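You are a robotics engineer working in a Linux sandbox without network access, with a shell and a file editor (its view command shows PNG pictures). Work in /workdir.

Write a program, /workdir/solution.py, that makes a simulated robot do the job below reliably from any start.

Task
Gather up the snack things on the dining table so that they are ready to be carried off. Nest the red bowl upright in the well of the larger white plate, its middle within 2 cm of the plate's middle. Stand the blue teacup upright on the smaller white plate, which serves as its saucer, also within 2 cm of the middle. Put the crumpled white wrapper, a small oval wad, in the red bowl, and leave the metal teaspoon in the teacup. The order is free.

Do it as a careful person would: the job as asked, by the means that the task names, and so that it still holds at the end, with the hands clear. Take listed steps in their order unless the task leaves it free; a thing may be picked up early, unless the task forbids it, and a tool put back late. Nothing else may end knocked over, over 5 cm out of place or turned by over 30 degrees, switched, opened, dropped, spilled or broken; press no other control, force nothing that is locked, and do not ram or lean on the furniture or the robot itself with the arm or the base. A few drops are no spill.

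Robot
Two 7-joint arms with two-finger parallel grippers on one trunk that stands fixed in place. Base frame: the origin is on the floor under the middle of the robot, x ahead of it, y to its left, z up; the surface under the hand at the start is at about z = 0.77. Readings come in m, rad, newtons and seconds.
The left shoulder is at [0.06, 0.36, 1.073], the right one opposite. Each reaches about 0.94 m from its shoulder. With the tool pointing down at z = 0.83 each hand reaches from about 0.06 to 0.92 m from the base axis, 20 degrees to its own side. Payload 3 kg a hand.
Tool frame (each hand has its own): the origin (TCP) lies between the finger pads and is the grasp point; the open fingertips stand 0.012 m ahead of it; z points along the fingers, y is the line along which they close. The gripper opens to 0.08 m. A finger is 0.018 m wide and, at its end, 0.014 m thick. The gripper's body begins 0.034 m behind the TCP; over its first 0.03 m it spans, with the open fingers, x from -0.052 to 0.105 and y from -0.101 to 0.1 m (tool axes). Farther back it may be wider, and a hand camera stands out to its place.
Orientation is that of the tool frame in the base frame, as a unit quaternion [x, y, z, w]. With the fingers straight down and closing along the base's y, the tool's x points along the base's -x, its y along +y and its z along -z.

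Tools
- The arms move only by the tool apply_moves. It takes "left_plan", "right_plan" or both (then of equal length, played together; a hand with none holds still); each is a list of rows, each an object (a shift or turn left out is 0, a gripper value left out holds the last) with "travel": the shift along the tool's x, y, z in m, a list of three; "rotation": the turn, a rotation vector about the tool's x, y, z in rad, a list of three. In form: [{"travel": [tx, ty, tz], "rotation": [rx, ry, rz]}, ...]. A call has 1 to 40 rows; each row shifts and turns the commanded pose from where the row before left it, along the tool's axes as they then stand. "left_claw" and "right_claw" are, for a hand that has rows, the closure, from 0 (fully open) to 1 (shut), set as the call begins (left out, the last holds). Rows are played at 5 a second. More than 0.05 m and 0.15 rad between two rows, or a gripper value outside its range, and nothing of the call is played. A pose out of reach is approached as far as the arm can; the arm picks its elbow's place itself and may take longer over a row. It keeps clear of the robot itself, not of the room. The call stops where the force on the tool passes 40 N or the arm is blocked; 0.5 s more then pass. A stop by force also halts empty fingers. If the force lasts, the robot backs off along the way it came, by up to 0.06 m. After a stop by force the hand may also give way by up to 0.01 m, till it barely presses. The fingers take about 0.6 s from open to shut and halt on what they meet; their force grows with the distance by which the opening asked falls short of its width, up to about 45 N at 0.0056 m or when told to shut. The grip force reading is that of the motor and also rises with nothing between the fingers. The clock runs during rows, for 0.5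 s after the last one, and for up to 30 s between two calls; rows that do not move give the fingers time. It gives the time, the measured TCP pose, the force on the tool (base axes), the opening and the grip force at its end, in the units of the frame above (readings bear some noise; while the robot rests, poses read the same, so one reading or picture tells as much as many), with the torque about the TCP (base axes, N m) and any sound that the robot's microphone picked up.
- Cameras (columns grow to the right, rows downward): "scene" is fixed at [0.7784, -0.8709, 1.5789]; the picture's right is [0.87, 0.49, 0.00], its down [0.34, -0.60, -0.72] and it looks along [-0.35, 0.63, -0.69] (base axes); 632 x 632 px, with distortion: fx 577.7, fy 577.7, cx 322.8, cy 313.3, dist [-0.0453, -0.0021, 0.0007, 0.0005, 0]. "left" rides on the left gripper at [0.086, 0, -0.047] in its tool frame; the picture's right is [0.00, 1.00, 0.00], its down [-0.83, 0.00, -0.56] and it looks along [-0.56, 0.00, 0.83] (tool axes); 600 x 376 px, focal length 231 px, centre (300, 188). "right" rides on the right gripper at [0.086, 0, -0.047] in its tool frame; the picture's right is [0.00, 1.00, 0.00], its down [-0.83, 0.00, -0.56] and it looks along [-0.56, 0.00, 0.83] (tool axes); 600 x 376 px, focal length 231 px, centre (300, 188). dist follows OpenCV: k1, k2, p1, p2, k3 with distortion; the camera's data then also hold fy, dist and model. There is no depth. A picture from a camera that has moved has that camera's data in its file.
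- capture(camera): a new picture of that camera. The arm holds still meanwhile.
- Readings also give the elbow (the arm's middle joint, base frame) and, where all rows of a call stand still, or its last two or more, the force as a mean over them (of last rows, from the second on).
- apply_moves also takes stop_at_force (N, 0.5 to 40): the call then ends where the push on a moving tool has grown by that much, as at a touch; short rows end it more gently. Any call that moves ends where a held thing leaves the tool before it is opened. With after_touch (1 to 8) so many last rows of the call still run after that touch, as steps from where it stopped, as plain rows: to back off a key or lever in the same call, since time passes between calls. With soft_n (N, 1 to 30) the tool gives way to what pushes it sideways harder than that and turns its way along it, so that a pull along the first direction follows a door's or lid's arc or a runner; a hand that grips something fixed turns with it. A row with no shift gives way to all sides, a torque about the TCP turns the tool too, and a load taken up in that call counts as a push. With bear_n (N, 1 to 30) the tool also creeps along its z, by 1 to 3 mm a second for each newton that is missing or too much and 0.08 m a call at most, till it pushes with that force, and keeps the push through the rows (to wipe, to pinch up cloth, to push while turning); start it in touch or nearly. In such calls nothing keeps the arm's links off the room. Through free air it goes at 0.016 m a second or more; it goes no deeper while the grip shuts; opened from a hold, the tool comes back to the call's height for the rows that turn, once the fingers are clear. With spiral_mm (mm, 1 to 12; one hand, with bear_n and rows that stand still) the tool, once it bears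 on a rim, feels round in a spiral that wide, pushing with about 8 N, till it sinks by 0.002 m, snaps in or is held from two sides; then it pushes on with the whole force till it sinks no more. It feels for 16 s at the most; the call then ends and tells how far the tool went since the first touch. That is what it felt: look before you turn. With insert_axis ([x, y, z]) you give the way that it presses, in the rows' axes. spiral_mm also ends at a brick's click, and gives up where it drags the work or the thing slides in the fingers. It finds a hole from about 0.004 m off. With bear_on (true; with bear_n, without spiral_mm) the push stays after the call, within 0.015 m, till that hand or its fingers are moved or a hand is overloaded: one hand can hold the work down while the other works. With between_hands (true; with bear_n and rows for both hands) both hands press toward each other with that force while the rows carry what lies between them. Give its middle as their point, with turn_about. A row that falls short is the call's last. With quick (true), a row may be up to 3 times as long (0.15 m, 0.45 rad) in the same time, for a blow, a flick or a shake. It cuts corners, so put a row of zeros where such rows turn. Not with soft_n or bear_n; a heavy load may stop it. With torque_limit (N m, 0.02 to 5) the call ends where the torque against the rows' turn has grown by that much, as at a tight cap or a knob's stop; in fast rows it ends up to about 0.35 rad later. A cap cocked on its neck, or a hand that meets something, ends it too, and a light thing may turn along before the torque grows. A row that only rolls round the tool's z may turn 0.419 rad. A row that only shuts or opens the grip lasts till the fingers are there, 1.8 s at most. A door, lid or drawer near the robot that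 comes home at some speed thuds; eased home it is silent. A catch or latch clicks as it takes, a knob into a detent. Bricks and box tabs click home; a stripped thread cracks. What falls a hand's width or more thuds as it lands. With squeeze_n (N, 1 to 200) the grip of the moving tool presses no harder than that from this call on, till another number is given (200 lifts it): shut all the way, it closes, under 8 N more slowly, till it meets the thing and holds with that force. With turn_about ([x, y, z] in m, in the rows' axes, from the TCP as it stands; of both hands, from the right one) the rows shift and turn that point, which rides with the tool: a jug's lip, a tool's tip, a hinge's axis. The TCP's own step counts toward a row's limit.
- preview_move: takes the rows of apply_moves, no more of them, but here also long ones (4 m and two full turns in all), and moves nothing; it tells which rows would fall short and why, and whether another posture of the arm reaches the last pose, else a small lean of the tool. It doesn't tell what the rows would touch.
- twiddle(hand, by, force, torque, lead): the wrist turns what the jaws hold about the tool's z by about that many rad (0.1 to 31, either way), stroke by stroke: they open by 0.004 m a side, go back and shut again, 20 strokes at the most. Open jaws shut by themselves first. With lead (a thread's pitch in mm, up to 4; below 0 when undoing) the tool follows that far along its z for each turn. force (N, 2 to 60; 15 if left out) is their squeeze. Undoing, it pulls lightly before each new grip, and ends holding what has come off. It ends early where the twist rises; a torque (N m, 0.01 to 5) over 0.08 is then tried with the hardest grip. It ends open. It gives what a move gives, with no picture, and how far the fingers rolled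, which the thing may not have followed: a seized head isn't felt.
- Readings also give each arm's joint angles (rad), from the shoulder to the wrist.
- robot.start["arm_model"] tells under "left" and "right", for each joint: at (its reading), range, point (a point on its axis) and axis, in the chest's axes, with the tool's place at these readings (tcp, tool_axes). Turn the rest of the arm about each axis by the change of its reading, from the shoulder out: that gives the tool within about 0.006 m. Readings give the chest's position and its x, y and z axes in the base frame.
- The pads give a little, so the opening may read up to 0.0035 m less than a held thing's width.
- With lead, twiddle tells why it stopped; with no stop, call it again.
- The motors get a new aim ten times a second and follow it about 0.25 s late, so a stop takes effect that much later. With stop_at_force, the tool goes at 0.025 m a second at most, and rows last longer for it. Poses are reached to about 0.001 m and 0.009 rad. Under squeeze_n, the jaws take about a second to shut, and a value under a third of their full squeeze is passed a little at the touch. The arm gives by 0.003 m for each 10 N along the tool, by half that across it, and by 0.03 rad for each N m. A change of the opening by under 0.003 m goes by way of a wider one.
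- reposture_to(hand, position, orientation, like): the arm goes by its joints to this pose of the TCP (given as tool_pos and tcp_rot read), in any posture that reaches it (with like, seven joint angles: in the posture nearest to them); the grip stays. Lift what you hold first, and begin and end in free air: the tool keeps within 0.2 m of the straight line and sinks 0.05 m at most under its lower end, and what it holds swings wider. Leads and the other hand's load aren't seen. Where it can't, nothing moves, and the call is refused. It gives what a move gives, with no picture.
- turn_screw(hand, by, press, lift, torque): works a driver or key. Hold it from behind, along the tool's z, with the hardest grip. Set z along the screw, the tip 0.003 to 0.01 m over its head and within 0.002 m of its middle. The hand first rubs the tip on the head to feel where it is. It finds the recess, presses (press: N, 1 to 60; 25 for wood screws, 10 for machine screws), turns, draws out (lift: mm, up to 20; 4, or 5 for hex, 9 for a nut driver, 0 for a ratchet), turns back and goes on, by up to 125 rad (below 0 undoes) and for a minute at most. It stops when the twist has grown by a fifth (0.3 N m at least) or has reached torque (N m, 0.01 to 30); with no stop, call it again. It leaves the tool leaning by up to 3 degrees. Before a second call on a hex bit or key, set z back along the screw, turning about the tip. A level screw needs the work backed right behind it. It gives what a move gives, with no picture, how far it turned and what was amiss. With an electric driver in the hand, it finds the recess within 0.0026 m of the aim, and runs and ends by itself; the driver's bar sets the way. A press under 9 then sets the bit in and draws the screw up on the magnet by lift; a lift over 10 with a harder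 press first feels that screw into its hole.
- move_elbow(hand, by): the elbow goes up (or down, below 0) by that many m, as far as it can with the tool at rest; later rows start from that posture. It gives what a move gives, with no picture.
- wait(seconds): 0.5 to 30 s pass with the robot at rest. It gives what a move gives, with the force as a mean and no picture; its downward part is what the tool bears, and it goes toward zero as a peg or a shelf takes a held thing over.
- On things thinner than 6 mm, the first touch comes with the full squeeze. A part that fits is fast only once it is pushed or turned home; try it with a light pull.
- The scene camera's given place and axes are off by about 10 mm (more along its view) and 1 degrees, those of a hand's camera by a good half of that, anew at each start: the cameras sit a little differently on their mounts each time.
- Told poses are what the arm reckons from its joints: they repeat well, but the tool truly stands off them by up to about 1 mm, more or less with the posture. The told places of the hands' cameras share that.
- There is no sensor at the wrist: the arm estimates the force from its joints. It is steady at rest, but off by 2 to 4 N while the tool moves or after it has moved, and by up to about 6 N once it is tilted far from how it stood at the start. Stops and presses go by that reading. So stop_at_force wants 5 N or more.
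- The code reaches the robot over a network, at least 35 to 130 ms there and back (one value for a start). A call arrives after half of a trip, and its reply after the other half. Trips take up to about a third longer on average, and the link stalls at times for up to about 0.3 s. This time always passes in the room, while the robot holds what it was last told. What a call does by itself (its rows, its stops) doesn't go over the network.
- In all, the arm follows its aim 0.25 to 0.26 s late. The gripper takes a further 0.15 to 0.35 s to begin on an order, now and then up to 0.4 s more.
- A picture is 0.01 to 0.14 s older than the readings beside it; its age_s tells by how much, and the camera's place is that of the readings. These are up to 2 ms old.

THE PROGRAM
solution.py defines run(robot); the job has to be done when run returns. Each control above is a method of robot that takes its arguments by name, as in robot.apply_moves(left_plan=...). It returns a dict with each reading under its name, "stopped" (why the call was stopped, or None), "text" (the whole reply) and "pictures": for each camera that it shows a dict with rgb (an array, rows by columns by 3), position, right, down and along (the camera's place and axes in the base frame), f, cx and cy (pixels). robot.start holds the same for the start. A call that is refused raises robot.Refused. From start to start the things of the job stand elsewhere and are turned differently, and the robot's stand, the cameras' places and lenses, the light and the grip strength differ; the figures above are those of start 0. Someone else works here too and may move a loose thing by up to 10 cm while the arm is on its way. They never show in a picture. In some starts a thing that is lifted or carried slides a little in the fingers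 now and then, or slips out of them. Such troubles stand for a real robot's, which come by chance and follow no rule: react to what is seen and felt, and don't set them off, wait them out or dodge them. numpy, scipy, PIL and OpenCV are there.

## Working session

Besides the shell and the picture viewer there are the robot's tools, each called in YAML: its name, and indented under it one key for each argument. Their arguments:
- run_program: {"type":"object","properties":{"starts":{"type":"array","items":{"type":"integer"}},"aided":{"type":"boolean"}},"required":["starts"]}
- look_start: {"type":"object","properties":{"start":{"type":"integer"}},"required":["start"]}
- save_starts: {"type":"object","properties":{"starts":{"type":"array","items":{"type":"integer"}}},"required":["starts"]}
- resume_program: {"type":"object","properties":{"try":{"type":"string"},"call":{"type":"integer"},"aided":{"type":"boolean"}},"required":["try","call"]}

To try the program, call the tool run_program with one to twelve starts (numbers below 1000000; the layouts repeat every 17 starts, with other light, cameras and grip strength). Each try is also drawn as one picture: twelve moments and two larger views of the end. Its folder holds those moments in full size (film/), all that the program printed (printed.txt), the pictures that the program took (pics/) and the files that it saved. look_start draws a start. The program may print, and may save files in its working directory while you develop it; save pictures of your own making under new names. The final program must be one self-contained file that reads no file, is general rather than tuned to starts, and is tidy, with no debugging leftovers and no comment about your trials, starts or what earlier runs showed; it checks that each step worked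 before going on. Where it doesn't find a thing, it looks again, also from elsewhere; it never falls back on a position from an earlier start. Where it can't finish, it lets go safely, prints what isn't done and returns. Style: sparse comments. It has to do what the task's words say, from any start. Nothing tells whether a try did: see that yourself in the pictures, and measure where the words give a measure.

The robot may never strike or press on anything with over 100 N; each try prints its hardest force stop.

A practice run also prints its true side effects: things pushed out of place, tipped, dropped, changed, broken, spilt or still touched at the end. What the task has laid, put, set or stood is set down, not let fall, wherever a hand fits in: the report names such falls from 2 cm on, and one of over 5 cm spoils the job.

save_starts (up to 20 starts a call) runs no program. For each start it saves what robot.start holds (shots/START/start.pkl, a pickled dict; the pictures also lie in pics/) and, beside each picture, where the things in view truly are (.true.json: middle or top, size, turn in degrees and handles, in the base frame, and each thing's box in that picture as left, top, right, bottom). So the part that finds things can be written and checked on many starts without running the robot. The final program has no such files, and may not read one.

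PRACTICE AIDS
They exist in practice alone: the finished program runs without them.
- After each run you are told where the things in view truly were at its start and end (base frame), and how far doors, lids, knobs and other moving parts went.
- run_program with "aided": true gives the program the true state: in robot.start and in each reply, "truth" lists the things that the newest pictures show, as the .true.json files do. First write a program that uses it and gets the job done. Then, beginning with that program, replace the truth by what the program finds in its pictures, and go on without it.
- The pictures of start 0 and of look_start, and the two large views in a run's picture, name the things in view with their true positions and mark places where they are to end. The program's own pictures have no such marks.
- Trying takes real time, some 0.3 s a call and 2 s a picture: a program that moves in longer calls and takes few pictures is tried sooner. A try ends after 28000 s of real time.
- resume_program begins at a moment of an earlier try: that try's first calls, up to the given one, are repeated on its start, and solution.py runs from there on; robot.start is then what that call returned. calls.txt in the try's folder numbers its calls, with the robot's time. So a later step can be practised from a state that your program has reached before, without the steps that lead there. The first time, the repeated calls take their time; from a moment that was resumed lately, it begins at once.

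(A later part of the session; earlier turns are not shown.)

View /workdir/v/a.png

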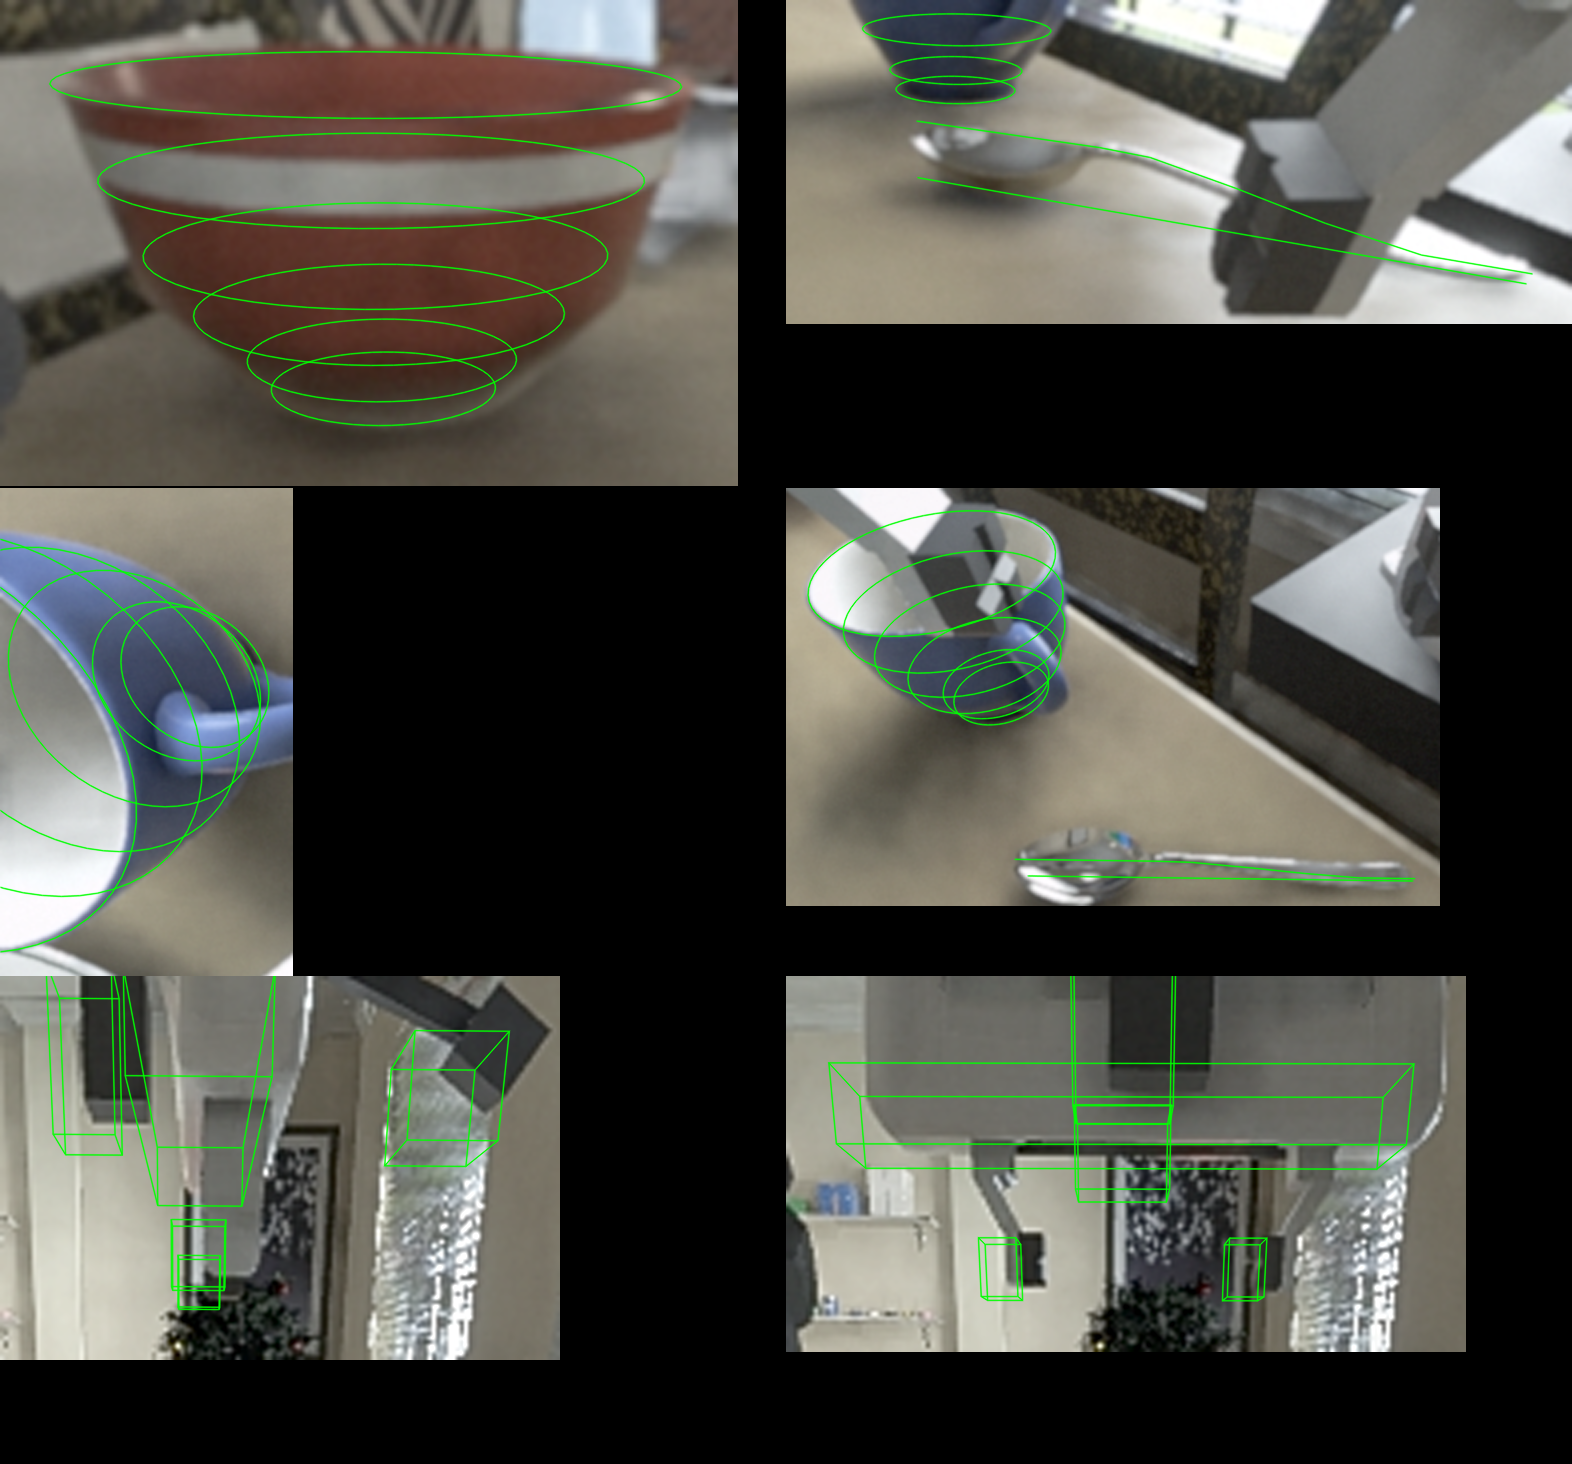

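View /workdir/v/b.png

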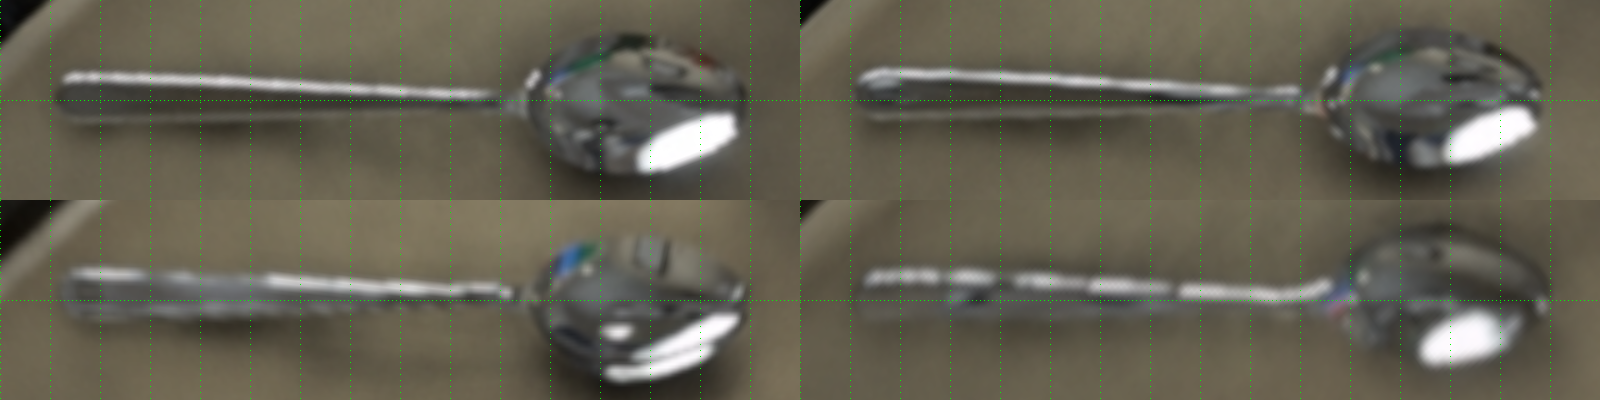

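```bash
mkdir -p /workdir/src; cd /workdir/src; cat > a_head.py <<'EOF'
"""Bowl onto the dinner plate, cup onto the saucer, wrapper into the bowl, spoon into the cup."""
import itertools

import cv2
import numpy as np
from scipy import ndimage
from scipy.optimize import least_squares
from scipy.spatial import cKDTree
from scipy.spatial.transform import Rotation

TABLE_Z = 0.77
SHOULDER = np.array([0.06, -0.36, 1.073])
DOWN = np.diag([-1.0, 1.0, -1.0])
CAMERA = np.array([0.086, 0.0, -0.047])
CAMERA_AXIS = np.array([-0.563, 0.0, 0.8265])
FULL_OPEN = 0.08


class Setback(Exception):
    """A step did not go as planned."""


# ---------------------------------------------------------------- frames

def frame(pos=(0, 0, 0), yaw=0.0, pitch=0.0, roll=0.0):
    pose = np.eye(4)
    pose[:3, :3] = Rotation.from_euler("ZYX", [yaw, pitch, roll], degrees=True).as_matrix()
    pose[:3, 3] = pos
    return pose


def tool(pos, yaw=0.0, pitch=0.0, roll=0.0):
    """Pose of a hand that points down; a positive pitch raises its camera side."""
    pose = frame(pos, yaw, pitch, roll)
    pose[:3, :3] = pose[:3, :3] @ DOWN
    return pose


def apply(pose, points):
    return points @ pose[:3, :3].T + pose[:3, 3]


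def shifted(pose, shift):
    pose = pose.copy()
    pose[:3, 3] += shift
    return pose


def raised(pose, height):
    return shifted(pose, (0, 0, height))


def backed(pose, distance):
    return shifted(pose, -distance * pose[:3, 2])


def tilt(pose):
    return np.degrees(np.arccos(min(1.0, abs(pose[2, 2]))))


def heading(pose):
    return np.degrees(np.arctan2(pose[1, 0], pose[0, 0]))


def apart(a, b):
    return np.hypot(*(a[:2, 3] - b[:2, 3]))


def wrist_middle(pos):
    """The yaw at which the last joint is in the middle of its range."""
    return np.degrees(np.arctan2(pos[1] - SHOULDER[1], pos[0] - SHOULDER[0])) + 45


def coordinates(pose):
    yaw, pitch, roll = Rotation.from_matrix(pose[:3, :3] @ DOWN).as_euler("ZYX", degrees=True)
    middle = wrist_middle(pose[:3, 3])
    return np.r_[pose[:3, 3], (yaw - middle + 180) % 360 - 180 + middle, pitch, roll]


def between(start, end, step, turn, ease=False):
    """Poses from just after start to end, at most step metres and turn degrees apart."""
    a, b = coordinates(start), coordinates(end)
    turning = np.hypot(b[3] - a[3], np.hypot(*(b - a)[4:])) + 0.5 * min(abs(b[3] - a[3]), np.hypot(*(b - a)[4:]))
    count = max(np.linalg.norm((b - a)[:3]) / step, turning / turn, 1e-6)
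    count = int(np.ceil(count * (1.5 if ease else 1)))
    share = np.arange(1, count + 1) / count
    if ease:
        share = share * share * (3 - 2 * share)
    return [tool(c[:3], *c[3:]) for c in a + share[:, None] * (b - a)]


def along(poses, step, turn, ease=False):
    return [p for a, b in zip(poses, poses[1:]) for p in between(a, b, step, turn, ease)]


def strain(pose):
    """Cost of a hand pose that folds, stretches, twists or tilts the arm."""
    axis = pose[:3, 2]
    arm = pose[:3, 3] - 0.207 * axis - SHOULDER
    reach = np.hypot(np.linalg.norm(np.cross(arm, axis)) - 0.088, arm @ axis)
    twist = abs(coordinates(pose)[3] - wrist_middle(pose[:3, 3]))
    return (max(0, 0.24 - reach) / 0.02 + max(0, reach - 0.66) / 0.02
            + max(0, twist - 125) / 12 + (tilt(pose) / 45) ** 2)


EOF
cat > b_shapes.py <<'EOF'
# ---------------------------------------------------------------- shapes
# A thing's frame has its origin under its middle, z up, x toward the cup's handle or the spoon's bowl.

PROFILE = {  # (radius, height) from the middle out to the rim
    "plate": [(0, 0.008), (0.070, 0.008), (0.090, 0.018), (0.125, 0.024)],
    "saucer": [(0, 0.008), (0.052, 0.008), (0.068, 0.015), (0.095, 0.020)],
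    "bowl": [(0, 0.002), (0.030, 0.002), (0.046, 0.018), (0.054, 0.031), (0.059, 0.046), (0.0635, 0.063)],
    "cup": [(0, 0.002), (0.021, 0.002), (0.0315, 0.018), (0.037, 0.032), (0.040, 0.046), (0.0415, 0.062)],
}
WELL_HEIGHT = 0.008
WRAPPER_HALF = np.array([0.0515, 0.0305, 0.0155])
SPOON_X = [-0.070, -0.067, -0.050, -0.030, -0.010, 0.012, 0.022, 0.027, 0.034, 0.045, 0.056, 0.065, 0.070]
SPOON_HALF_WIDTH = [0.002, 0.0052, 0.0052, 0.0045, 0.0033, 0.0022, 0.0025, 0.007, 0.012, 0.0143, 0.013, 0.008, 0.001]
SPOON_TOP = [0.003, 0.003, 0.002, 0.005, 0.009, 0.012, 0.012, 0.012, 0.012, 0.012, 0.012, 0.012, 0.012]
SPOON_UNDER = [0.001, 0.001, 0.000, 0.003, 0.007, 0.010, 0.010, 0.007, 0.003, 0.000, 0.002, 0.007, 0.011]


def circle(radius, height, count):
    angle = np.linspace(0, 2 * np.pi, count, endpoint=False)
    return np.c_[radius * np.cos(angle), radius * np.sin(angle), np.full(count, height)]


def resampled(line, step):
    line = np.asarray(line, float)
    run_length = np.r_[0, np.cumsum(np.linalg.norm(np.diff(line, axis=0), axis=1))]
    marks = np.linspace(0, run_length[-1], int(run_length[-1] / step) + 2)
    return np.column_stack([np.interp(marks, run_length, column) for column in line.T])


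def wrapper_section(height, count):
    scale = max(0.0, 1 - abs(height / WRAPPER_HALF[2] - 1) ** 2.4) ** (1 / 2.4)
    ring = circle(1, height, count)
    ring[:, :2] = np.sign(ring[:, :2]) * np.abs(ring[:, :2]) ** (2 / 2.4) * WRAPPER_HALF[:2] * scale
    return ring


def surface_points(name):
    if name == "wrapper":
        return np.vstack([wrapper_section(z, 48) for z in (0.001, 0.004, 0.009, 0.0155, 0.022, 0.027, 0.030)])
    if name == "spoon":
        edge = resampled(np.c_[SPOON_X, SPOON_HALF_WIDTH, SPOON_TOP], 0.005)
        keel = resampled(np.c_[SPOON_X, np.zeros(len(SPOON_X)), SPOON_UNDER], 0.005)
        return np.vstack([edge, edge * (1, -1, 1), keel])
    step = 0.006 if name in ("cup", "bowl") else 0.009
    rings = [circle(r, z, int(2 * np.pi * r / step) + 1) for r, z in resampled(PROFILE[name], step)]
    if name == "cup":
        handle = resampled([(0.042, 0, 0.053), (0.060, 0, 0.056), (0.069, 0, 0.046), (0.062, 0, 0.029), (0.036, 0, 0.018)], step)
        rings += [handle + (0, side, 0) for side in (-0.005, 0.005)]
    return np.vstack(rings)


SURFACE = {name: surface_points(name) for name in ("plate", "saucer", "bowl", "cup", "wrapper", "spoon")}

HAND_BOXES = np.array([  # low and high corner in the tool frame
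    [(-0.015, -0.101, -0.055), (0.015, 0.101, -0.034)],
    [(-0.024, -0.102, -0.080), (0.024, 0.102, -0.055)],
    [(-0.032, -0.104, -0.125), (0.032, 0.104, -0.080)],
    [(-0.053, -0.020, -0.105), (-0.025, 0.020, -0.047)],
    [(0.072, -0.023, -0.080), (0.110, 0.023, -0.039)],
    [(0.025, -0.012, -0.120), (0.090, 0.012, -0.062)],
    [(-0.075, -0.075, -0.300), (0.075, 0.075, -0.120)],
])


def finger_boxes(opening):
    half = opening / 2
    one = np.array([[(-0.009, half, -0.008), (0.009, half + 0.014, 0.012)],
                    [(-0.010, half + 0.006, -0.021), (0.010, half + 0.021, -0.008)],
                    [(-0.011, half + 0.010, -0.034), (0.011, half + 0.027, -0.021)]])
    return np.concatenate([one, np.sort(one * (1, -1, 1), axis=1)])


def corners(boxes):
    return np.stack([boxes[:, pick, [0, 1, 2]] for pick in itertools.product((0, 1), repeat=3)], axis=1)


def box_gap(boxes, pose, points):
    """Least distance from the points to the boxes of a hand at this pose; negative inside."""
    local = ((points - pose[:3, 3]) @ pose[:3, :3]).astype(np.float32)
    near = (local > boxes[:, 0].min(0) - 0.04).all(1) & (local < boxes[:, 1].max(0) + 0.04).all(1)
    if not near.any():
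        return 0.04
    boxes = boxes.astype(np.float32)
    out = np.maximum(boxes[:, :1] - local[near], local[near] - boxes[:, 1:])
    return min(0.04, float((np.linalg.norm(np.maximum(out, 0), axis=2) + np.minimum(out.max(2), 0)).min()))


def lowest(boxes, pose):
    return apply(pose, corners(boxes))[..., 2].min()


EOF
cat > d_arm.py <<'EOF'
# ---------------------------------------------------------------- arm

def plan_rows(start, poses):
    rows = []
    for pose in poses:
        step = np.linalg.inv(start) @ pose
        rows.append({"travel": step[:3, 3].tolist(),
                     "rotation": Rotation.from_matrix(step[:3, :3]).as_rotvec().tolist()})
        start = pose
    return rows


class Arm:
    def __init__(self, robot, side):
        self.robot, self.side = robot, side
        self.reading = robot.start

    @property
    def pose(self):
        pose = frame(self.reading[self.side + "_tool_pos"])
        pose[:3, :3] = Rotation.from_quat(self.reading[self.side + "_tcp_rot"]).as_matrix()
        return pose

    @property
    def opening(self):
        return self.reading[self.side + "_gripper_width"]

    def play(self, rows, opening=None, **options):
        """Plays the rows; gives the reason if they were stopped."""
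        if opening is not None:
            options[self.side + "_claw"] = float(np.clip(1 - opening / FULL_OPEN, 0, 1))
        for first in range(0, len(rows), 40):
            self.reading = self.robot.apply_moves(**{self.side + "_plan": rows[first:first + 40]}, **options)
            if self.reading["stopped"]:
                return self.reading["stopped"]
        return None

    def move(self, *poses, step=0.045, turn=8.0, ease=False, opening=None):
        path = along([self.pose, *poses], step, turn, ease)
        stopped = self.play(plan_rows(self.pose, path + path[-1:]), opening)
        if stopped:
            raise Setback(f"the move was stopped: {stopped}")
        if np.linalg.norm(self.pose[:3, 3] - poses[-1][:3, 3]) > 0.008:
            raise Setback("the arm fell short of its goal")

    def feel(self, *poses, force=7.0):
        """Moves slowly; tells whether something was touched on the way."""
        path = along([self.pose, *poses], 0.004, 2.0)
        return self.play(plan_rows(self.pose, path), stop_at_force=force)

    def grip(self, opening):
        return self.play([{"travel": [0, 0, 0]}] * 6, opening)

    def reaches(self, *poses):
        rows = plan_rows(self.pose, along([self.pose, *poses], 0.3, 50))
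        try:
            reply = self.robot.preview_move(**{self.side + "_plan": rows[:40]})
        except self.robot.Refused:
            return False
        return self.side + " hand would fall short" not in reply


EOF
cat > e_plan.py <<'EOF'
# ---------------------------------------------------------------- planning

class Grasp:
    """Where the hand takes a thing, in the thing's frame."""

    def __init__(self, name, pose, opening, cost):
        self.name, self.pose, self.opening, self.cost = name, pose, opening, cost

    @property
    def load(self):
        return apply(np.linalg.inv(self.pose), SURFACE[self.name])


def rim_grasps(name):
    depth = 0.013
    (r0, z0), (r1, z1) = PROFILE[name][-2:]
    slope = (r1 - r0) / (z1 - z0)
    for angle, flip, pitch in itertools.product(range(0, 360, 15), (0, 180), (0, 15, -12, 30)):
        wall = frame(yaw=angle) @ frame((r1 - slope * depth, 0, z1 - depth), 90, 0, np.degrees(np.arctan(slope)))
        yield Grasp(name, wall @ tool((0, 0, 0), flip, pitch), 0.034, abs(pitch) / 15)


def wrapper_grasps():
    for x, skew, flip, pitch in itertools.product(
            (0, 0.01, -0.01, 0.02, -0.02), (0, 10, -10, 20, -20), (0, 180), (0, 10, -10, 20, -18, 30, 38)):
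        pose = tool((x, 0, 0), flip + skew, pitch)
        pose = raised(pose, 0.003 - lowest(finger_boxes(FULL_OPEN), pose))
        yield Grasp("wrapper", pose, FULL_OPEN, (x / 0.012) ** 2 + (skew / 12) ** 2 + abs(pitch) / 30)


def spoon_grasps():
    for x, (flip, pitch), opening in itertools.product(
            (-0.030, -0.038), [(180, p) for p in (25, 15, 5)] + [(0, p) for p in (-10, 0, 10, 20)], (0.03, 0.022)):
        pose = tool((0, 0, 0), flip, pitch)
        tips = apply(pose, np.array([(-0.009, 0, 0.012), (0.009, 0, 0.012)]))
        weights = np.exp(-tips[:, 2] / 0.003)
        pose = shifted(pose, (x - weights @ tips[:, 0] / weights.sum(), 0, -tips[:, 2].min()))
        yield Grasp("spoon", pose, opening, 0.5 * (flip == 0) + abs(x + 0.03) / 0.03 + (0.03 - opening) / 0.02)


def grasps(name):
    return list(wrapper_grasps() if name == "wrapper" else spoon_grasps() if name == "spoon" else rim_grasps(name))


def resting_poses(name, holder):
    """Poses, each with a cost, in which a thing may be let go on or in its holder."""
    foot = frame(holder[:3, 3])
    for yaw in range(0, 360, 15):
        if name == "spoon":
            yield foot @ frame(yaw=yaw) @ frame((0.022, 0, 0.019), 0, 40) @ frame((-0.07, 0, -0.012)), 0.0
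        elif name == "wrapper":
            for pitch, height in itertools.product((0, 12, -12, 24, -24), (0.038, 0.043, 0.049)):
                pose = foot @ frame((0, 0, height), yaw, pitch) @ frame((0, 0, -WRAPPER_HALF[2]))
                yield pose, abs(pitch) / 20 + (height - 0.038) / 0.008
        else:
            yield foot @ frame((0, 0, WELL_HEIGHT), yaw), 0.0


def crowding(gap, wanted):
    """Cost of a gap that is smaller than wanted; infinite where things touch."""
    return np.inf if gap <= 0 else 4 * max(0.0, 1 - gap / wanted) ** 2


class Obstacles:
    def __init__(self, points, table):
        self.points, self.table = points, table
        self.tree = cKDTree(points)

    def near(self, pose, radius=0.33):
        return self.points[np.linalg.norm(self.points - pose[:3, 3], axis=1) < radius]

    def body_gap(self, pose):
        return min(box_gap(HAND_BOXES, pose, self.near(backed(pose, 0.1), 0.25)), lowest(HAND_BOXES, pose) - self.table + 0.008)

    def finger_gap(self, pose, opening):
        return box_gap(finger_boxes(opening), pose, self.near(pose, 0.11))

    def load_gap(self, pose, load):
        points = apply(pose, load)
        return min(self.tree.query(points, distance_upper_bound=0.04)[0].min(), points[:, 2].min() - self.table, 0.04)

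    def path_gap(self, poses, opening, load=None):
        gap = 0.04
        for pose in along(poses, 0.015, 8):
            gap = min(gap, self.body_gap(pose), self.finger_gap(pose, opening),
                      0.04 if load is None else self.load_gap(pose, load))
            if gap <= 0:
                break
        return gap

    def route(self, start, goal, opening, load=None):
        """The lowest way over that keeps clear, or else the clearest."""
        wanted = 0.02 if load is None else 0.01
        wanted = min(wanted, *(self.path_gap([p, p], opening, load) - 0.003 for p in (start, goal)))
        top = max(start[2, 3], goal[2, 3])
        routes = [[goal]] + [[raised(start, z - start[2, 3]), raised(goal, z - goal[2, 3]), goal]
                             for z in top + np.array([0, 0.012, 0.025, 0.04, 0.06, 0.09, 0.13])]
        gaps = []
        for route in routes:
            gaps.append(self.path_gap([start] + route, opening, load))
            if gaps[-1] >= max(wanted, 0.002):
                return route
        return routes[int(np.argmax(np.array(gaps) + 1e-4 * np.arange(len(gaps))))]


EOF
cat > f_job.py <<'EOF'
# ---------------------------------------------------------------- the job

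HOLDER = {"cup": "saucer", "bowl": "plate", "wrapper": "bowl", "spoon": "cup"}
HOVER = 0.085


def viewpoint(target, distance, yaw, pitch):
    pose = tool(target, yaw, pitch)
    return shifted(pose, -pose[:3, :3] @ (CAMERA + distance * CAMERA_AXIS))


class Job:
    def __init__(self, robot):
        self.robot = robot
        self.arm = Arm(robot, "right")
        self.table = TABLE_Z
        self.things = {}
        self.clutter = np.zeros((0, 3))
        self.held = None

    def obstacles(self, without=()):
        clouds = [apply(pose, SURFACE[name]) for name, pose in self.things.items() if name not in without]
        return Obstacles(np.vstack([self.clutter, *clouds]), self.table)

    def travel(self, goal, opening=None):
        if self.held:
            route = self.obstacles([self.held.name]).route(self.arm.pose, goal, self.arm.opening, self.held.load)
            self.arm.move(*route, step=0.035, turn=8, ease=True)
        else:
            route = self.obstacles().route(self.arm.pose, goal, max(self.arm.opening, opening or 0))
            self.arm.move(*route, opening=opening)

    def ranked_grasps(self, name):
        others = self.obstacles([name])
        own = Obstacles(apply(self.things[name], SURFACE[name]), self.table - 1)
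        now = coordinates(self.arm.pose)[3]
        options = [(g.cost + strain(self.things[name] @ g.pose), g) for g in grasps(name)]
        ranked = []
        for cost, grasp in sorted(options, key=lambda option: option[0]):
            if len(ranked) >= 12 and cost > sorted(c for c, _ in ranked)[11]:
                break
            pose = self.things[name] @ grasp.pose
            way = [backed(pose, d) for d in (0, 0.025, 0.055, HOVER)]
            cost += abs(coordinates(pose)[3] - now) / 400
            cost += crowding(own.finger_gap(pose, grasp.opening) - 0.002, 0.004)
            cost += crowding(own.body_gap(pose) - 0.002, 0.006)
            if np.isfinite(cost):
                cost += crowding(min(others.body_gap(p) for p in way) - 0.003, 0.025)
            if np.isfinite(cost):
                cost += crowding(min(others.finger_gap(p, grasp.opening) for p in way[:2]) - 0.001, 0.008)
            if np.isfinite(cost):
                ranked.append((cost, grasp))
        return sorted(ranked, key=lambda option: option[0])

    def ranked_places(self, grasp, start, count=6):
        """Hand poses for letting go, best first."""
        name, holder = grasp.name, HOLDER[grasp.name]
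        others = self.obstacles([name, holder])
        own = Obstacles(apply(self.things[holder], SURFACE[holder]), self.table - 1)
        opening = 0.068 if name == "wrapper" else 0.024
        options = []
        for rest, cost in resting_poses(name, self.things[holder]):
            pose = rest @ grasp.pose
            options.append((cost + strain(pose) + abs(coordinates(pose)[3] - coordinates(start)[3]) / 200, pose))
        ranked = []
        for cost, pose in sorted(options, key=lambda option: option[0]):
            if len(ranked) >= count and cost > sorted(c for c, _ in ranked)[count - 1]:
                break
            cost += crowding(own.body_gap(pose) - 0.002, 0.008) + crowding(own.finger_gap(pose, opening), 0.003)
            if np.isfinite(cost):
                cost += crowding(min(others.body_gap(p) for p in (pose, backed(pose, 0.05))) - 0.003, 0.03)
            if np.isfinite(cost):
                ranked.append((cost, pose))
        return sorted(ranked, key=lambda option: option[0])

    def over(self, grasp, place):
        """The pose above a place at which the load just clears the holder's rim."""
        holder = HOLDER[grasp.name]
        rim = self.things[holder][2, 3] + PROFILE[holder][-1][1]
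        return raised(place, rim + 0.012 - apply(place, grasp.load)[:, 2].min())

    def choose_grasp(self, name):
        plans = []
        for cost, grasp in self.ranked_grasps(name)[:16]:
            pose = self.things[name] @ grasp.pose
            plans += [(cost + more, grasp, pose, place) for more, place in self.ranked_places(grasp, pose, 2)[:2]]
        for cost, grasp, pose, place in sorted(plans, key=lambda plan: plan[0]):
            if self.arm.reaches(backed(pose, HOVER), pose, backed(pose, 0.04), self.over(grasp, place), place):
                return grasp
        raise Setback(f"no clear way to take the {name}")

    def pick(self, name):
        for _ in range(4):
            grasp = self.choose_grasp(name)
            planned = self.things[name]
            self.travel(backed(planned @ grasp.pose, HOVER), grasp.opening)
            self.confirm(name)
            if np.linalg.norm((self.things[name] @ grasp.pose - planned @ grasp.pose)[:3, 3]) < 0.006:
                break
        else:
            raise Setback(f"the {name} does not stay put")
        pose = self.things[name] @ grasp.pose
        self.arm.move(backed(pose, 0.04))
        if name == "spoon":
            self.arm.feel(raised(pose, 0.006), raised(pose, -0.006), force=6)
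            if abs(self.arm.pose[2, 3] - pose[2, 3]) > 0.004:
                raise Setback("the fingers did not meet the table beside the spoon")
            self.arm.move(raised(self.arm.pose, 0.001))
        elif self.arm.feel(pose):
            raise Setback(f"the hand met something on its way down to the {name}")
        self.arm.grip(0)
        self.held = grasp
        self.arm.move(raised(self.arm.pose, 0.008), raised(backed(self.arm.pose, 0.02), 0.008), step=0.008)

    def place(self):
        grasp = self.held
        holder = HOLDER[grasp.name]
        for _ in range(4):
            places = (p for _, p in self.ranked_places(grasp, self.arm.pose))
            pose = next((p for p in places if self.arm.reaches(self.over(grasp, p), p)), None)
            if pose is None:
                raise Setback(f"no clear way to the {holder}")
            planned = self.things[holder]
            self.travel(self.over(grasp, pose))
            self.confirm(holder)
            shift = (self.things[holder] - planned)[:3, 3]
            if np.linalg.norm(shift) < 0.008:
                break
        else:
            raise Setback(f"the {holder} does not stay put")
        pose = shifted(pose, shift)
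        self.arm.feel(raised(pose, 0.015), raised(pose, -0.004 if grasp.name in ("cup", "bowl") else 0), force=6)
        self.let_go()

    def let_go(self):
        grasp, self.held = self.held, None
        self.things[grasp.name] = self.arm.pose @ np.linalg.inv(grasp.pose)
        self.arm.grip(self.arm.opening + (0.009 if grasp.name == "wrapper" else 0.02))
        self.arm.move(backed(self.arm.pose, 0.06), step=0.015)


EOF
cat > dev1.py <<'EOF'
import pickle, time
NAMES = {'stoneware bowl': 'bowl', 'dinner plate': 'plate', 'dessert plate': 'saucer', 'teacup': 'cup', 'crumpled wrapper': 'wrapper', 'teaspoon': 'spoon'}
class Spy:
    def __init__(s, robot):
        s.r = robot; s.start = robot.start; s.Refused = robot.Refused; s.log = []; s.tag = ''; s.truth = {}; s.last = robot.start; s.n = 0
        s.note(robot.start)
    def note(s, r):
        for t in r.get('truth', []):
            if t['name'] in NAMES: s.truth[NAMES[t['name']]] = t
    def __getattr__(s, k):
        def call(**kw):
            r = getattr(s.r, k)(**kw); s.n += 1
            s.note(r)
            if k == 'apply_moves':
                s.last = r
                t = s.truth.get(s.tag, {})
                print(s.n, r['time_s'], s.tag, len(kw.get('right_plan', [])), {a: b for a, b in kw.items() if 'plan' not in a}, r['right_tool_pos'], 'w', r['right_gripper_width'], r['right_grasp_force'], 'F', r['right_force'], t.get('centre'), t.get('yaw'), t.get('tilt'), r['stopped'] or '', {a: b for a, b in r.items() if 'sound' in a or 'heard' in a} or '')
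                if r['stopped']: print('   ', [l for l in r['text'].split('\n') if not l.startswith(('left', 'right_', 'chest', 'time'))])
            if k == 'preview_move' and 'short' in r['text']: print(s.n, 'preview', r['text'][:200])
            if k == 'capture':
                s.log.append(dict(tag=s.tag, cam=kw['camera'], pic=r['pictures'][kw['camera']], reading={a: b for a, b in s.last.items() if a not in ('text', 'pictures')}, truth=dict(s.truth), n=s.n))
            return r
        return call
def true_pose(name, t):
    c = np.array(t['centre']); p = frame([c[0], c[1], t['foot_top_z'][0]], t['yaw'])
    return p @ frame((-0.0125, 0, 0)) if name == 'cup' else p
def see(self):
    self.robot.capture(camera='right')
    for n, t in self.robot.truth.items():
        if self.held and self.held.name == n: continue
        p = true_pose(n, t)
        if n in self.things and apart(p, self.things[n]) > 0.004: print('   MOVED', n, self.things[n][:3, 3].round(3), p[:3, 3].round(3), t['yaw'], t['tilt'])
        self.things[n] = p
Job.confirm = lambda self, name: see(self)
def run(robot):
    robot = Spy(robot); job = Job(robot); arm = job.arm
    try:
        left = Arm(robot, 'left')
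        left.move(raised(left.pose, 1.15 - left.pose[2, 3]), tool((0.34, 0.38, 1.15)))
        robot.tag = 'survey'
        for x, y, d, yaw, pitch in [(0.52, -0.50, 0.42, -60, 30), (0.50, -0.42, 0.44, 0, 5), (0.56, -0.10, 0.40, 0, 25), (0.50, -0.15, 0.38, 100, 10), (0.56, -0.28, 0.40, 180, 30), (0.5, -0.45, 0.40, 150, 2)]:
            arm.move(viewpoint(np.array([x, y, 0.77]), d, yaw, pitch)); see(job)
        b = np.array(robot.truth['bowl']['centre']); b0 = np.array([0.66 if abs(robot.truth['saucer']['centre'][0] - 0.51) < 0.01 else 0.71, robot.truth['saucer']['centre'][1] + 0.54])
        cl = []
        for (dx, dy), (sx, sy), z0, z1, yaw, rad in [((0.103, -0.309), (0.283, 0.208), 0.856, 0.886, 25, 0.035), ((0.104, -0.202), (0.16, 0.12), 0.77, 0.858, 12, 0), ((0.049, -0.419), (0.15, 0.11), 0.77, 0.855, 12, 0)]:
            g = np.mgrid[-sx / 2:sx / 2 + 1e-6:sx / 30, -sy / 2:sy / 2 + 1e-6:sy / 22, z0:z1 + 1e-6:(z1 - z0) / 4].reshape(3, -1).T
            g = g[np.linalg.norm(np.maximum(abs(g[:, :2]) - [sx / 2 - rad, sy / 2 - rad], 0), axis=1) <= rad + 1e-5]
            cl.append(apply(frame((b0[0] + dx, b0[1] + dy, 0), yaw), g))
        job.clutter = np.vstack(cl)
        def inspect(name):
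            c = job.things[name][:3, 3] + (0, 0, 0.02)
            job.travel(viewpoint(c, 0.27, float(np.clip(coordinates(arm.pose)[3], -60, 170)), 20), 0.08); see(job)
        for name in ['cup', 'bowl', 'wrapper', 'spoon']:
            for attempt in range(3):
                robot.tag = name
                try:
                    inspect(name)
                    t = time.time(); job.pick(name); print('   grasp', coordinates(job.held.pose).round(3), coordinates(arm.pose).round(3))
                    see(job); job.place(); inspect(name)
                    print('RESULT', name, robot.truth[name], round(apart(job.things[name], job.things[HOLDER[name]]), 4))
                    break
                except Setback as e:
                    print('SETBACK', name, e)
                    see(job)
                    if job.held and arm.opening > 0.001: job.let_go()
                    job.held = None
                    arm.move(backed(arm.pose, 0.05), raised(backed(arm.pose, 0.05), 0.08)); see(job)
        robot.tag = 'end'; arm.move(viewpoint(np.array([0.5, -0.3, 0.77]), 0.42, 0, 22)); see(job)
    finally:
        pickle.dump(robot.log, open('log.pkl', 'wb'))
EOF
cat a_head.py b_shapes.py d_arm.py e_plan.py f_job.py dev1.py > ../solution.py; cd ..; python3 -c "
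import solution as S, numpy as np
g=next(S.rim_grasps('bowl')); print(g.pose.round(3))
for g in S.spoon_grasps(): print(S.coordinates(g.pose).round(4)); break
"
```

```text
[[-0.    -0.967 -0.256  0.06 ]
 [-1.     0.     0.     0.   ]
 [ 0.     0.256 -0.967  0.05 ]
 [ 0.     0.     0.     1.   ]]
[-2.81e-02  0.00e+00  1.47e-02  1.80e+02  2.50e+01  0.00e+00]
```

run_program:
  starts: [0,3]
  aided: true

```text
start 0: the program crashed; ended at 107 s after 77 calls; force stops 1, the hardest at 40 N; side effects: stoneware bowl red tipped; dinner plate on the floor; stoneware bowl red on the floor; dinner plate was pushed out of place; glasses wrap was dropped, not set down; crumpled wrapper was let fall 81 cm into its place; picture: runs/004_start0/film.png
truly, at the start (base frame, m): stoneware bowl middle [0.66, -0.05, 0.801], turned 0.0 degrees; dinner plate middle [0.411, -0.105, 0.782], turned -160.0 degrees; teacup middle [0.34, -0.488, 0.801], turned 90.0 degrees; dessert plate middle [0.51, -0.59, 0.78], turned 0.0 degrees; crumpled wrapper middle [0.538, -0.372, 0.785], turned -4.0 degrees; teaspoon middle [0.338, -0.356, 0.777], turned -47.0 degrees
truly, at the end (base frame, m): stoneware bowl middle [0.42, 0.365, 0.045], turned 39.0 degrees; dinner plate middle [0.43, 0.038, 0.015], turned 157.0 degrees; teacup middle [0.513, -0.577, 0.806], turned 92.0 degrees; dessert plate middle [0.51, -0.59, 0.78], turned 0.0 degrees; crumpled wrapper middle [0.426, 0.309, 0.013], turned 77.0 degrees; teaspoon middle [0.338, -0.356, 0.777], turned -47.0 degrees
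 the commanded pose is now the measured one']
SETBACK wrapper the move was stopped: stopped in row 5 (right hand): the held thing left the tool; the commanded pose is now the measured one
   MOVED bowl [0.396 0.043 0.774] [ 0.398  0.379 -0.002] 27.0 167
   MOVED plate [0.395 0.    0.77 ] [ 0.428  0.057 -0.03 ] 159.0 25
69 99.1 wrapper 5 {} [0.3867, 0.0435, 0.993] w 0.0 33.8 F [0.2, 0.2, 0.5] [0.426, 0.309, 0.013] 77.0 176  
   MOVED bowl [ 0.398  0.379 -0.002] [ 0.42   0.365 -0.007] 39.0 166
   MOVED plate [ 0.428  0.057 -0.03 ] [ 0.43   0.038 -0.004] 157.0 2
   MOVED wrapper [ 0.538 -0.372  0.77 ] [ 0.426  0.309 -0.007] 77.0 176
71 101.0 wrapper 27 {'right_claw': 0.0} [0.4099, 0.2097, 1.0335] w 0.08 0.1 F [0.0, 0.2, -2.1] [0.426, 0.309, 0.013] 77.0 176  
SETBACK wrapper the arm fell short of its goal
73 103.2 wrapper 5 {} [0.4174, 0.2086, 1.1632] w 0.08 0.1 F [0.0, -0.4, -1.1] [0.426, 0.309, 0.013] 77.0 176  
75 105.3 wrapper 31 {'right_claw': 0.0} [0.4171, 0.2107, 1.2522] w 0.08 0.0 F [-1.6, 0.2, 0.1] [0.426, 0.309, 0.013] 77.0 176  
SETBACK wrapper the arm fell short of its goal
77 106.5 wrapper 5 {} [0.4176, 0.2096, 1.254] w 0.08 0.1 F [0.5, 0.5, -1.4] [0.426, 0.309, 0.013] 77.0 176  
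Traceback (most recent call last):
  File "solution.py", line 561, in run
    inspect(name)
    ~~~~~~~^^^^^^
  File "solution.py", line 556, in inspect
    job.travel(viewpoint(c, 0.27, float(np.clip(coordinates(arm.pose)[3], -60, 170)), 20), 0.08); see(job)
    ~~~~~~~~~~^^^^^^^^^^^^^^^^^^^^^^^^^^^^^^^^^^^^^^^^^^^^^^^^^^^^^^^^^^^^^^^^^^^^^^^^^^^^^^^^^^
  File "solution.py", line 394, in travel
    self.arm.move(*route, opening=opening)
    ~~~~~~~~~~~~~^^^^^^^^^^^^^^^^^^^^^^^^^
  File "solution.py", line 240, in move
    raise Setback("the arm fell short of its goal")
<run_path>.Setback: the arm fell short of its goal

During handling of the above exception, another exception occurred:

Traceback (most recent call last):
  File "solution.py", line 571, in run
    arm.move(backed(arm.pose, 0.05), raised(backed(arm.pose, 0.05), 0.08)); see(job)
    ~~~~~~~~^^^^^^^^^^^^^^^^^^^^^^^^^^^^^^^^^^^^^^^^^^^^^^^^^^^^^^^^^^^^^^
  File "solution.py", line 240, in move
    raise Setback("the arm fell short of its goal")
<run_path>.Setback: the arm fell short of its goal

start 3: the program ran to its end; ended at 113 s after 79 calls; force stops 0; side effects: none; picture: runs/004_start3/film.png
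truly, at the start (base frame, m): stoneware bowl middle [0.71, 0.0, 0.801], turned 0.0 degrees; dinner plate middle [0.45, 0.008, 0.782], turned 90.0 degrees; teacup middle [0.352, -0.371, 0.801], turned 90.0 degrees; dessert plate middle [0.56, -0.54, 0.78], turned 0.0 degrees; crumpled wrapper middle [0.639, -0.277, 0.785], turned -140.0 degrees; teaspoon middle [0.441, -0.27, 0.777], turned 172.0 degrees
truly, at the end (base frame, m): stoneware bowl middle [0.447, 0.013, 0.806], turned 10.0 degrees; dinner plate middle [0.45, 0.008, 0.782], turned 90.0 degrees; teacup middle [0.352, -0.371, 0.801], turned 90.0 degrees; dessert plate middle [0.56, -0.54, 0.78], turned 0.0 degrees; crumpled wrapper middle [0.639, -0.277, 0.785], turned -140.0 degrees; teaspoon middle [0.326, -0.359, 0.826], turned -45.0 degrees; padded mailer middle [0.813, -0.309, 0.871], turned 25.0 degrees; card file box middle [0.759, -0.419, 0.812], turned 12.0 degrees
 w 0.08 0.1 F [-2.1, 1.1, 1.8] [0.639, -0.277, 0.785] -140.0 0  
SETBACK wrapper no clear way to take the wrapper
57 74.8 wrapper 5 {} [0.6307, -0.2631, 1.1049] w 0.08 0.0 F [-1.4, 1.1, -0.1] [0.639, -0.277, 0.785] -140.0 0  
59 76.9 spoon 7 {'right_claw': 0.0} [0.4425, -0.2723, 0.9789] w 0.08 0.0 F [-0.7, 0.6, 1.1] [0.441, -0.27, 0.777] 172.0 0  
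62 81.5 spoon 18 {'right_claw': 0.625} [0.4903, -0.2772, 0.8651] w 0.0296 0.1 F [-2.5, -0.5, -0.4] [0.441, -0.27, 0.777] 172.0 0  
64 82.5 spoon 2 {} [0.4787, -0.276, 0.8225] w 0.0296 0.0 F [0.6, -0.2, -0.9] [0.441, -0.27, 0.777] 172.0 0  
65 85.7 spoon 13 {'stop_at_force': 6} [0.4688, -0.2733, 0.784] w 0.0296 0.0 F [0.1, -0.2, -0.9] [0.441, -0.27, 0.777] 172.0 0 stopped in row 13 (right hand): the force on the tool changed by as much as was asked; the commanded pose now lies on the row's line, as far along as the tool got 
    ["right joints allow a turn about the tool's z of: [2.618, -3.665]", "stopped in row 13 (right hand): the force on the tool changed by as much as was asked; the commanded pose now lies on the row's line, as far along as the tool got"]
66 86.7 spoon 2 {} [0.4684, -0.2733, 0.7852] w 0.0296 0.1 F [0.1, -0.3, -0.8] [0.441, -0.27, 0.777] 172.0 0  
67 88.8 spoon 6 {'right_claw': 1.0} [0.4684, -0.2733, 0.7851] w 0.0068 24.3 F [0.1, -0.3, -0.8] [0.441, -0.269, 0.777] 172.0 0  
68 90.5 spoon 6 {} [0.4732, -0.274, 0.8122] w 0.0068 24.2 F [0.1, -0.3, -2.3] [0.446, -0.27, 0.804] 172.0 0  
   grasp [-2.7e-02  0.0e+00  1.4e-02  1.8e+02  1.5e+01  0.0e+00] [ 0.473 -0.274  0.812 -7.764 14.971 -0.095]
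71 99.1 spoon 39 {} [0.3162, -0.3466, 0.9091] w 0.0064 24.1 F [0.5, 0.1, -1.7] [0.327, -0.357, 0.884] -45.0 44  
73 102.7 spoon 15 {'stop_at_force': 6} [0.3151, -0.3473, 0.8533] w 0.0064 24.6 F [-1.2, -1.4, -2.7] [0.326, -0.358, 0.828] -45.0 44  
74 104.8 spoon 6 {'right_claw': 0.6699999999999999} [0.3149, -0.3476, 0.8531] w 0.0264 0.1 F [-1.0, -1.0, -2.7] [0.326, -0.359, 0.826] -45.0 46  
75 106.6 spoon 6 {} [0.3326, -0.3653, 0.9074] w 0.0264 0.0 F [-0.9, 0.3, -1.6] [0.326, -0.359, 0.826] -45.0 46  
76 108.5 spoon 7 {'right_claw': 0.0} [0.325, -0.3576, 1.0329] w 0.08 0.0 F [-1.1, -1.1, 0.6] [0.326, -0.359, 0.826] -45.0 46  
RESULT spoon {'name': 'teaspoon', 'centre': [0.326, -0.359, 0.826], 'size': [0.14, 0.029, 0.014], 'yaw': -45.0, 'tilt': 46, 'foot_top_z': [0.771, 0.882], 'handles': [[0.317, -0.349, 0.84]]} 0.0357
78 112.9 end 19 {} [0.4731, -0.2995, 1.1053] w 0.08 0.0 F [-1.7, 0.0, -0.2] None None None
```

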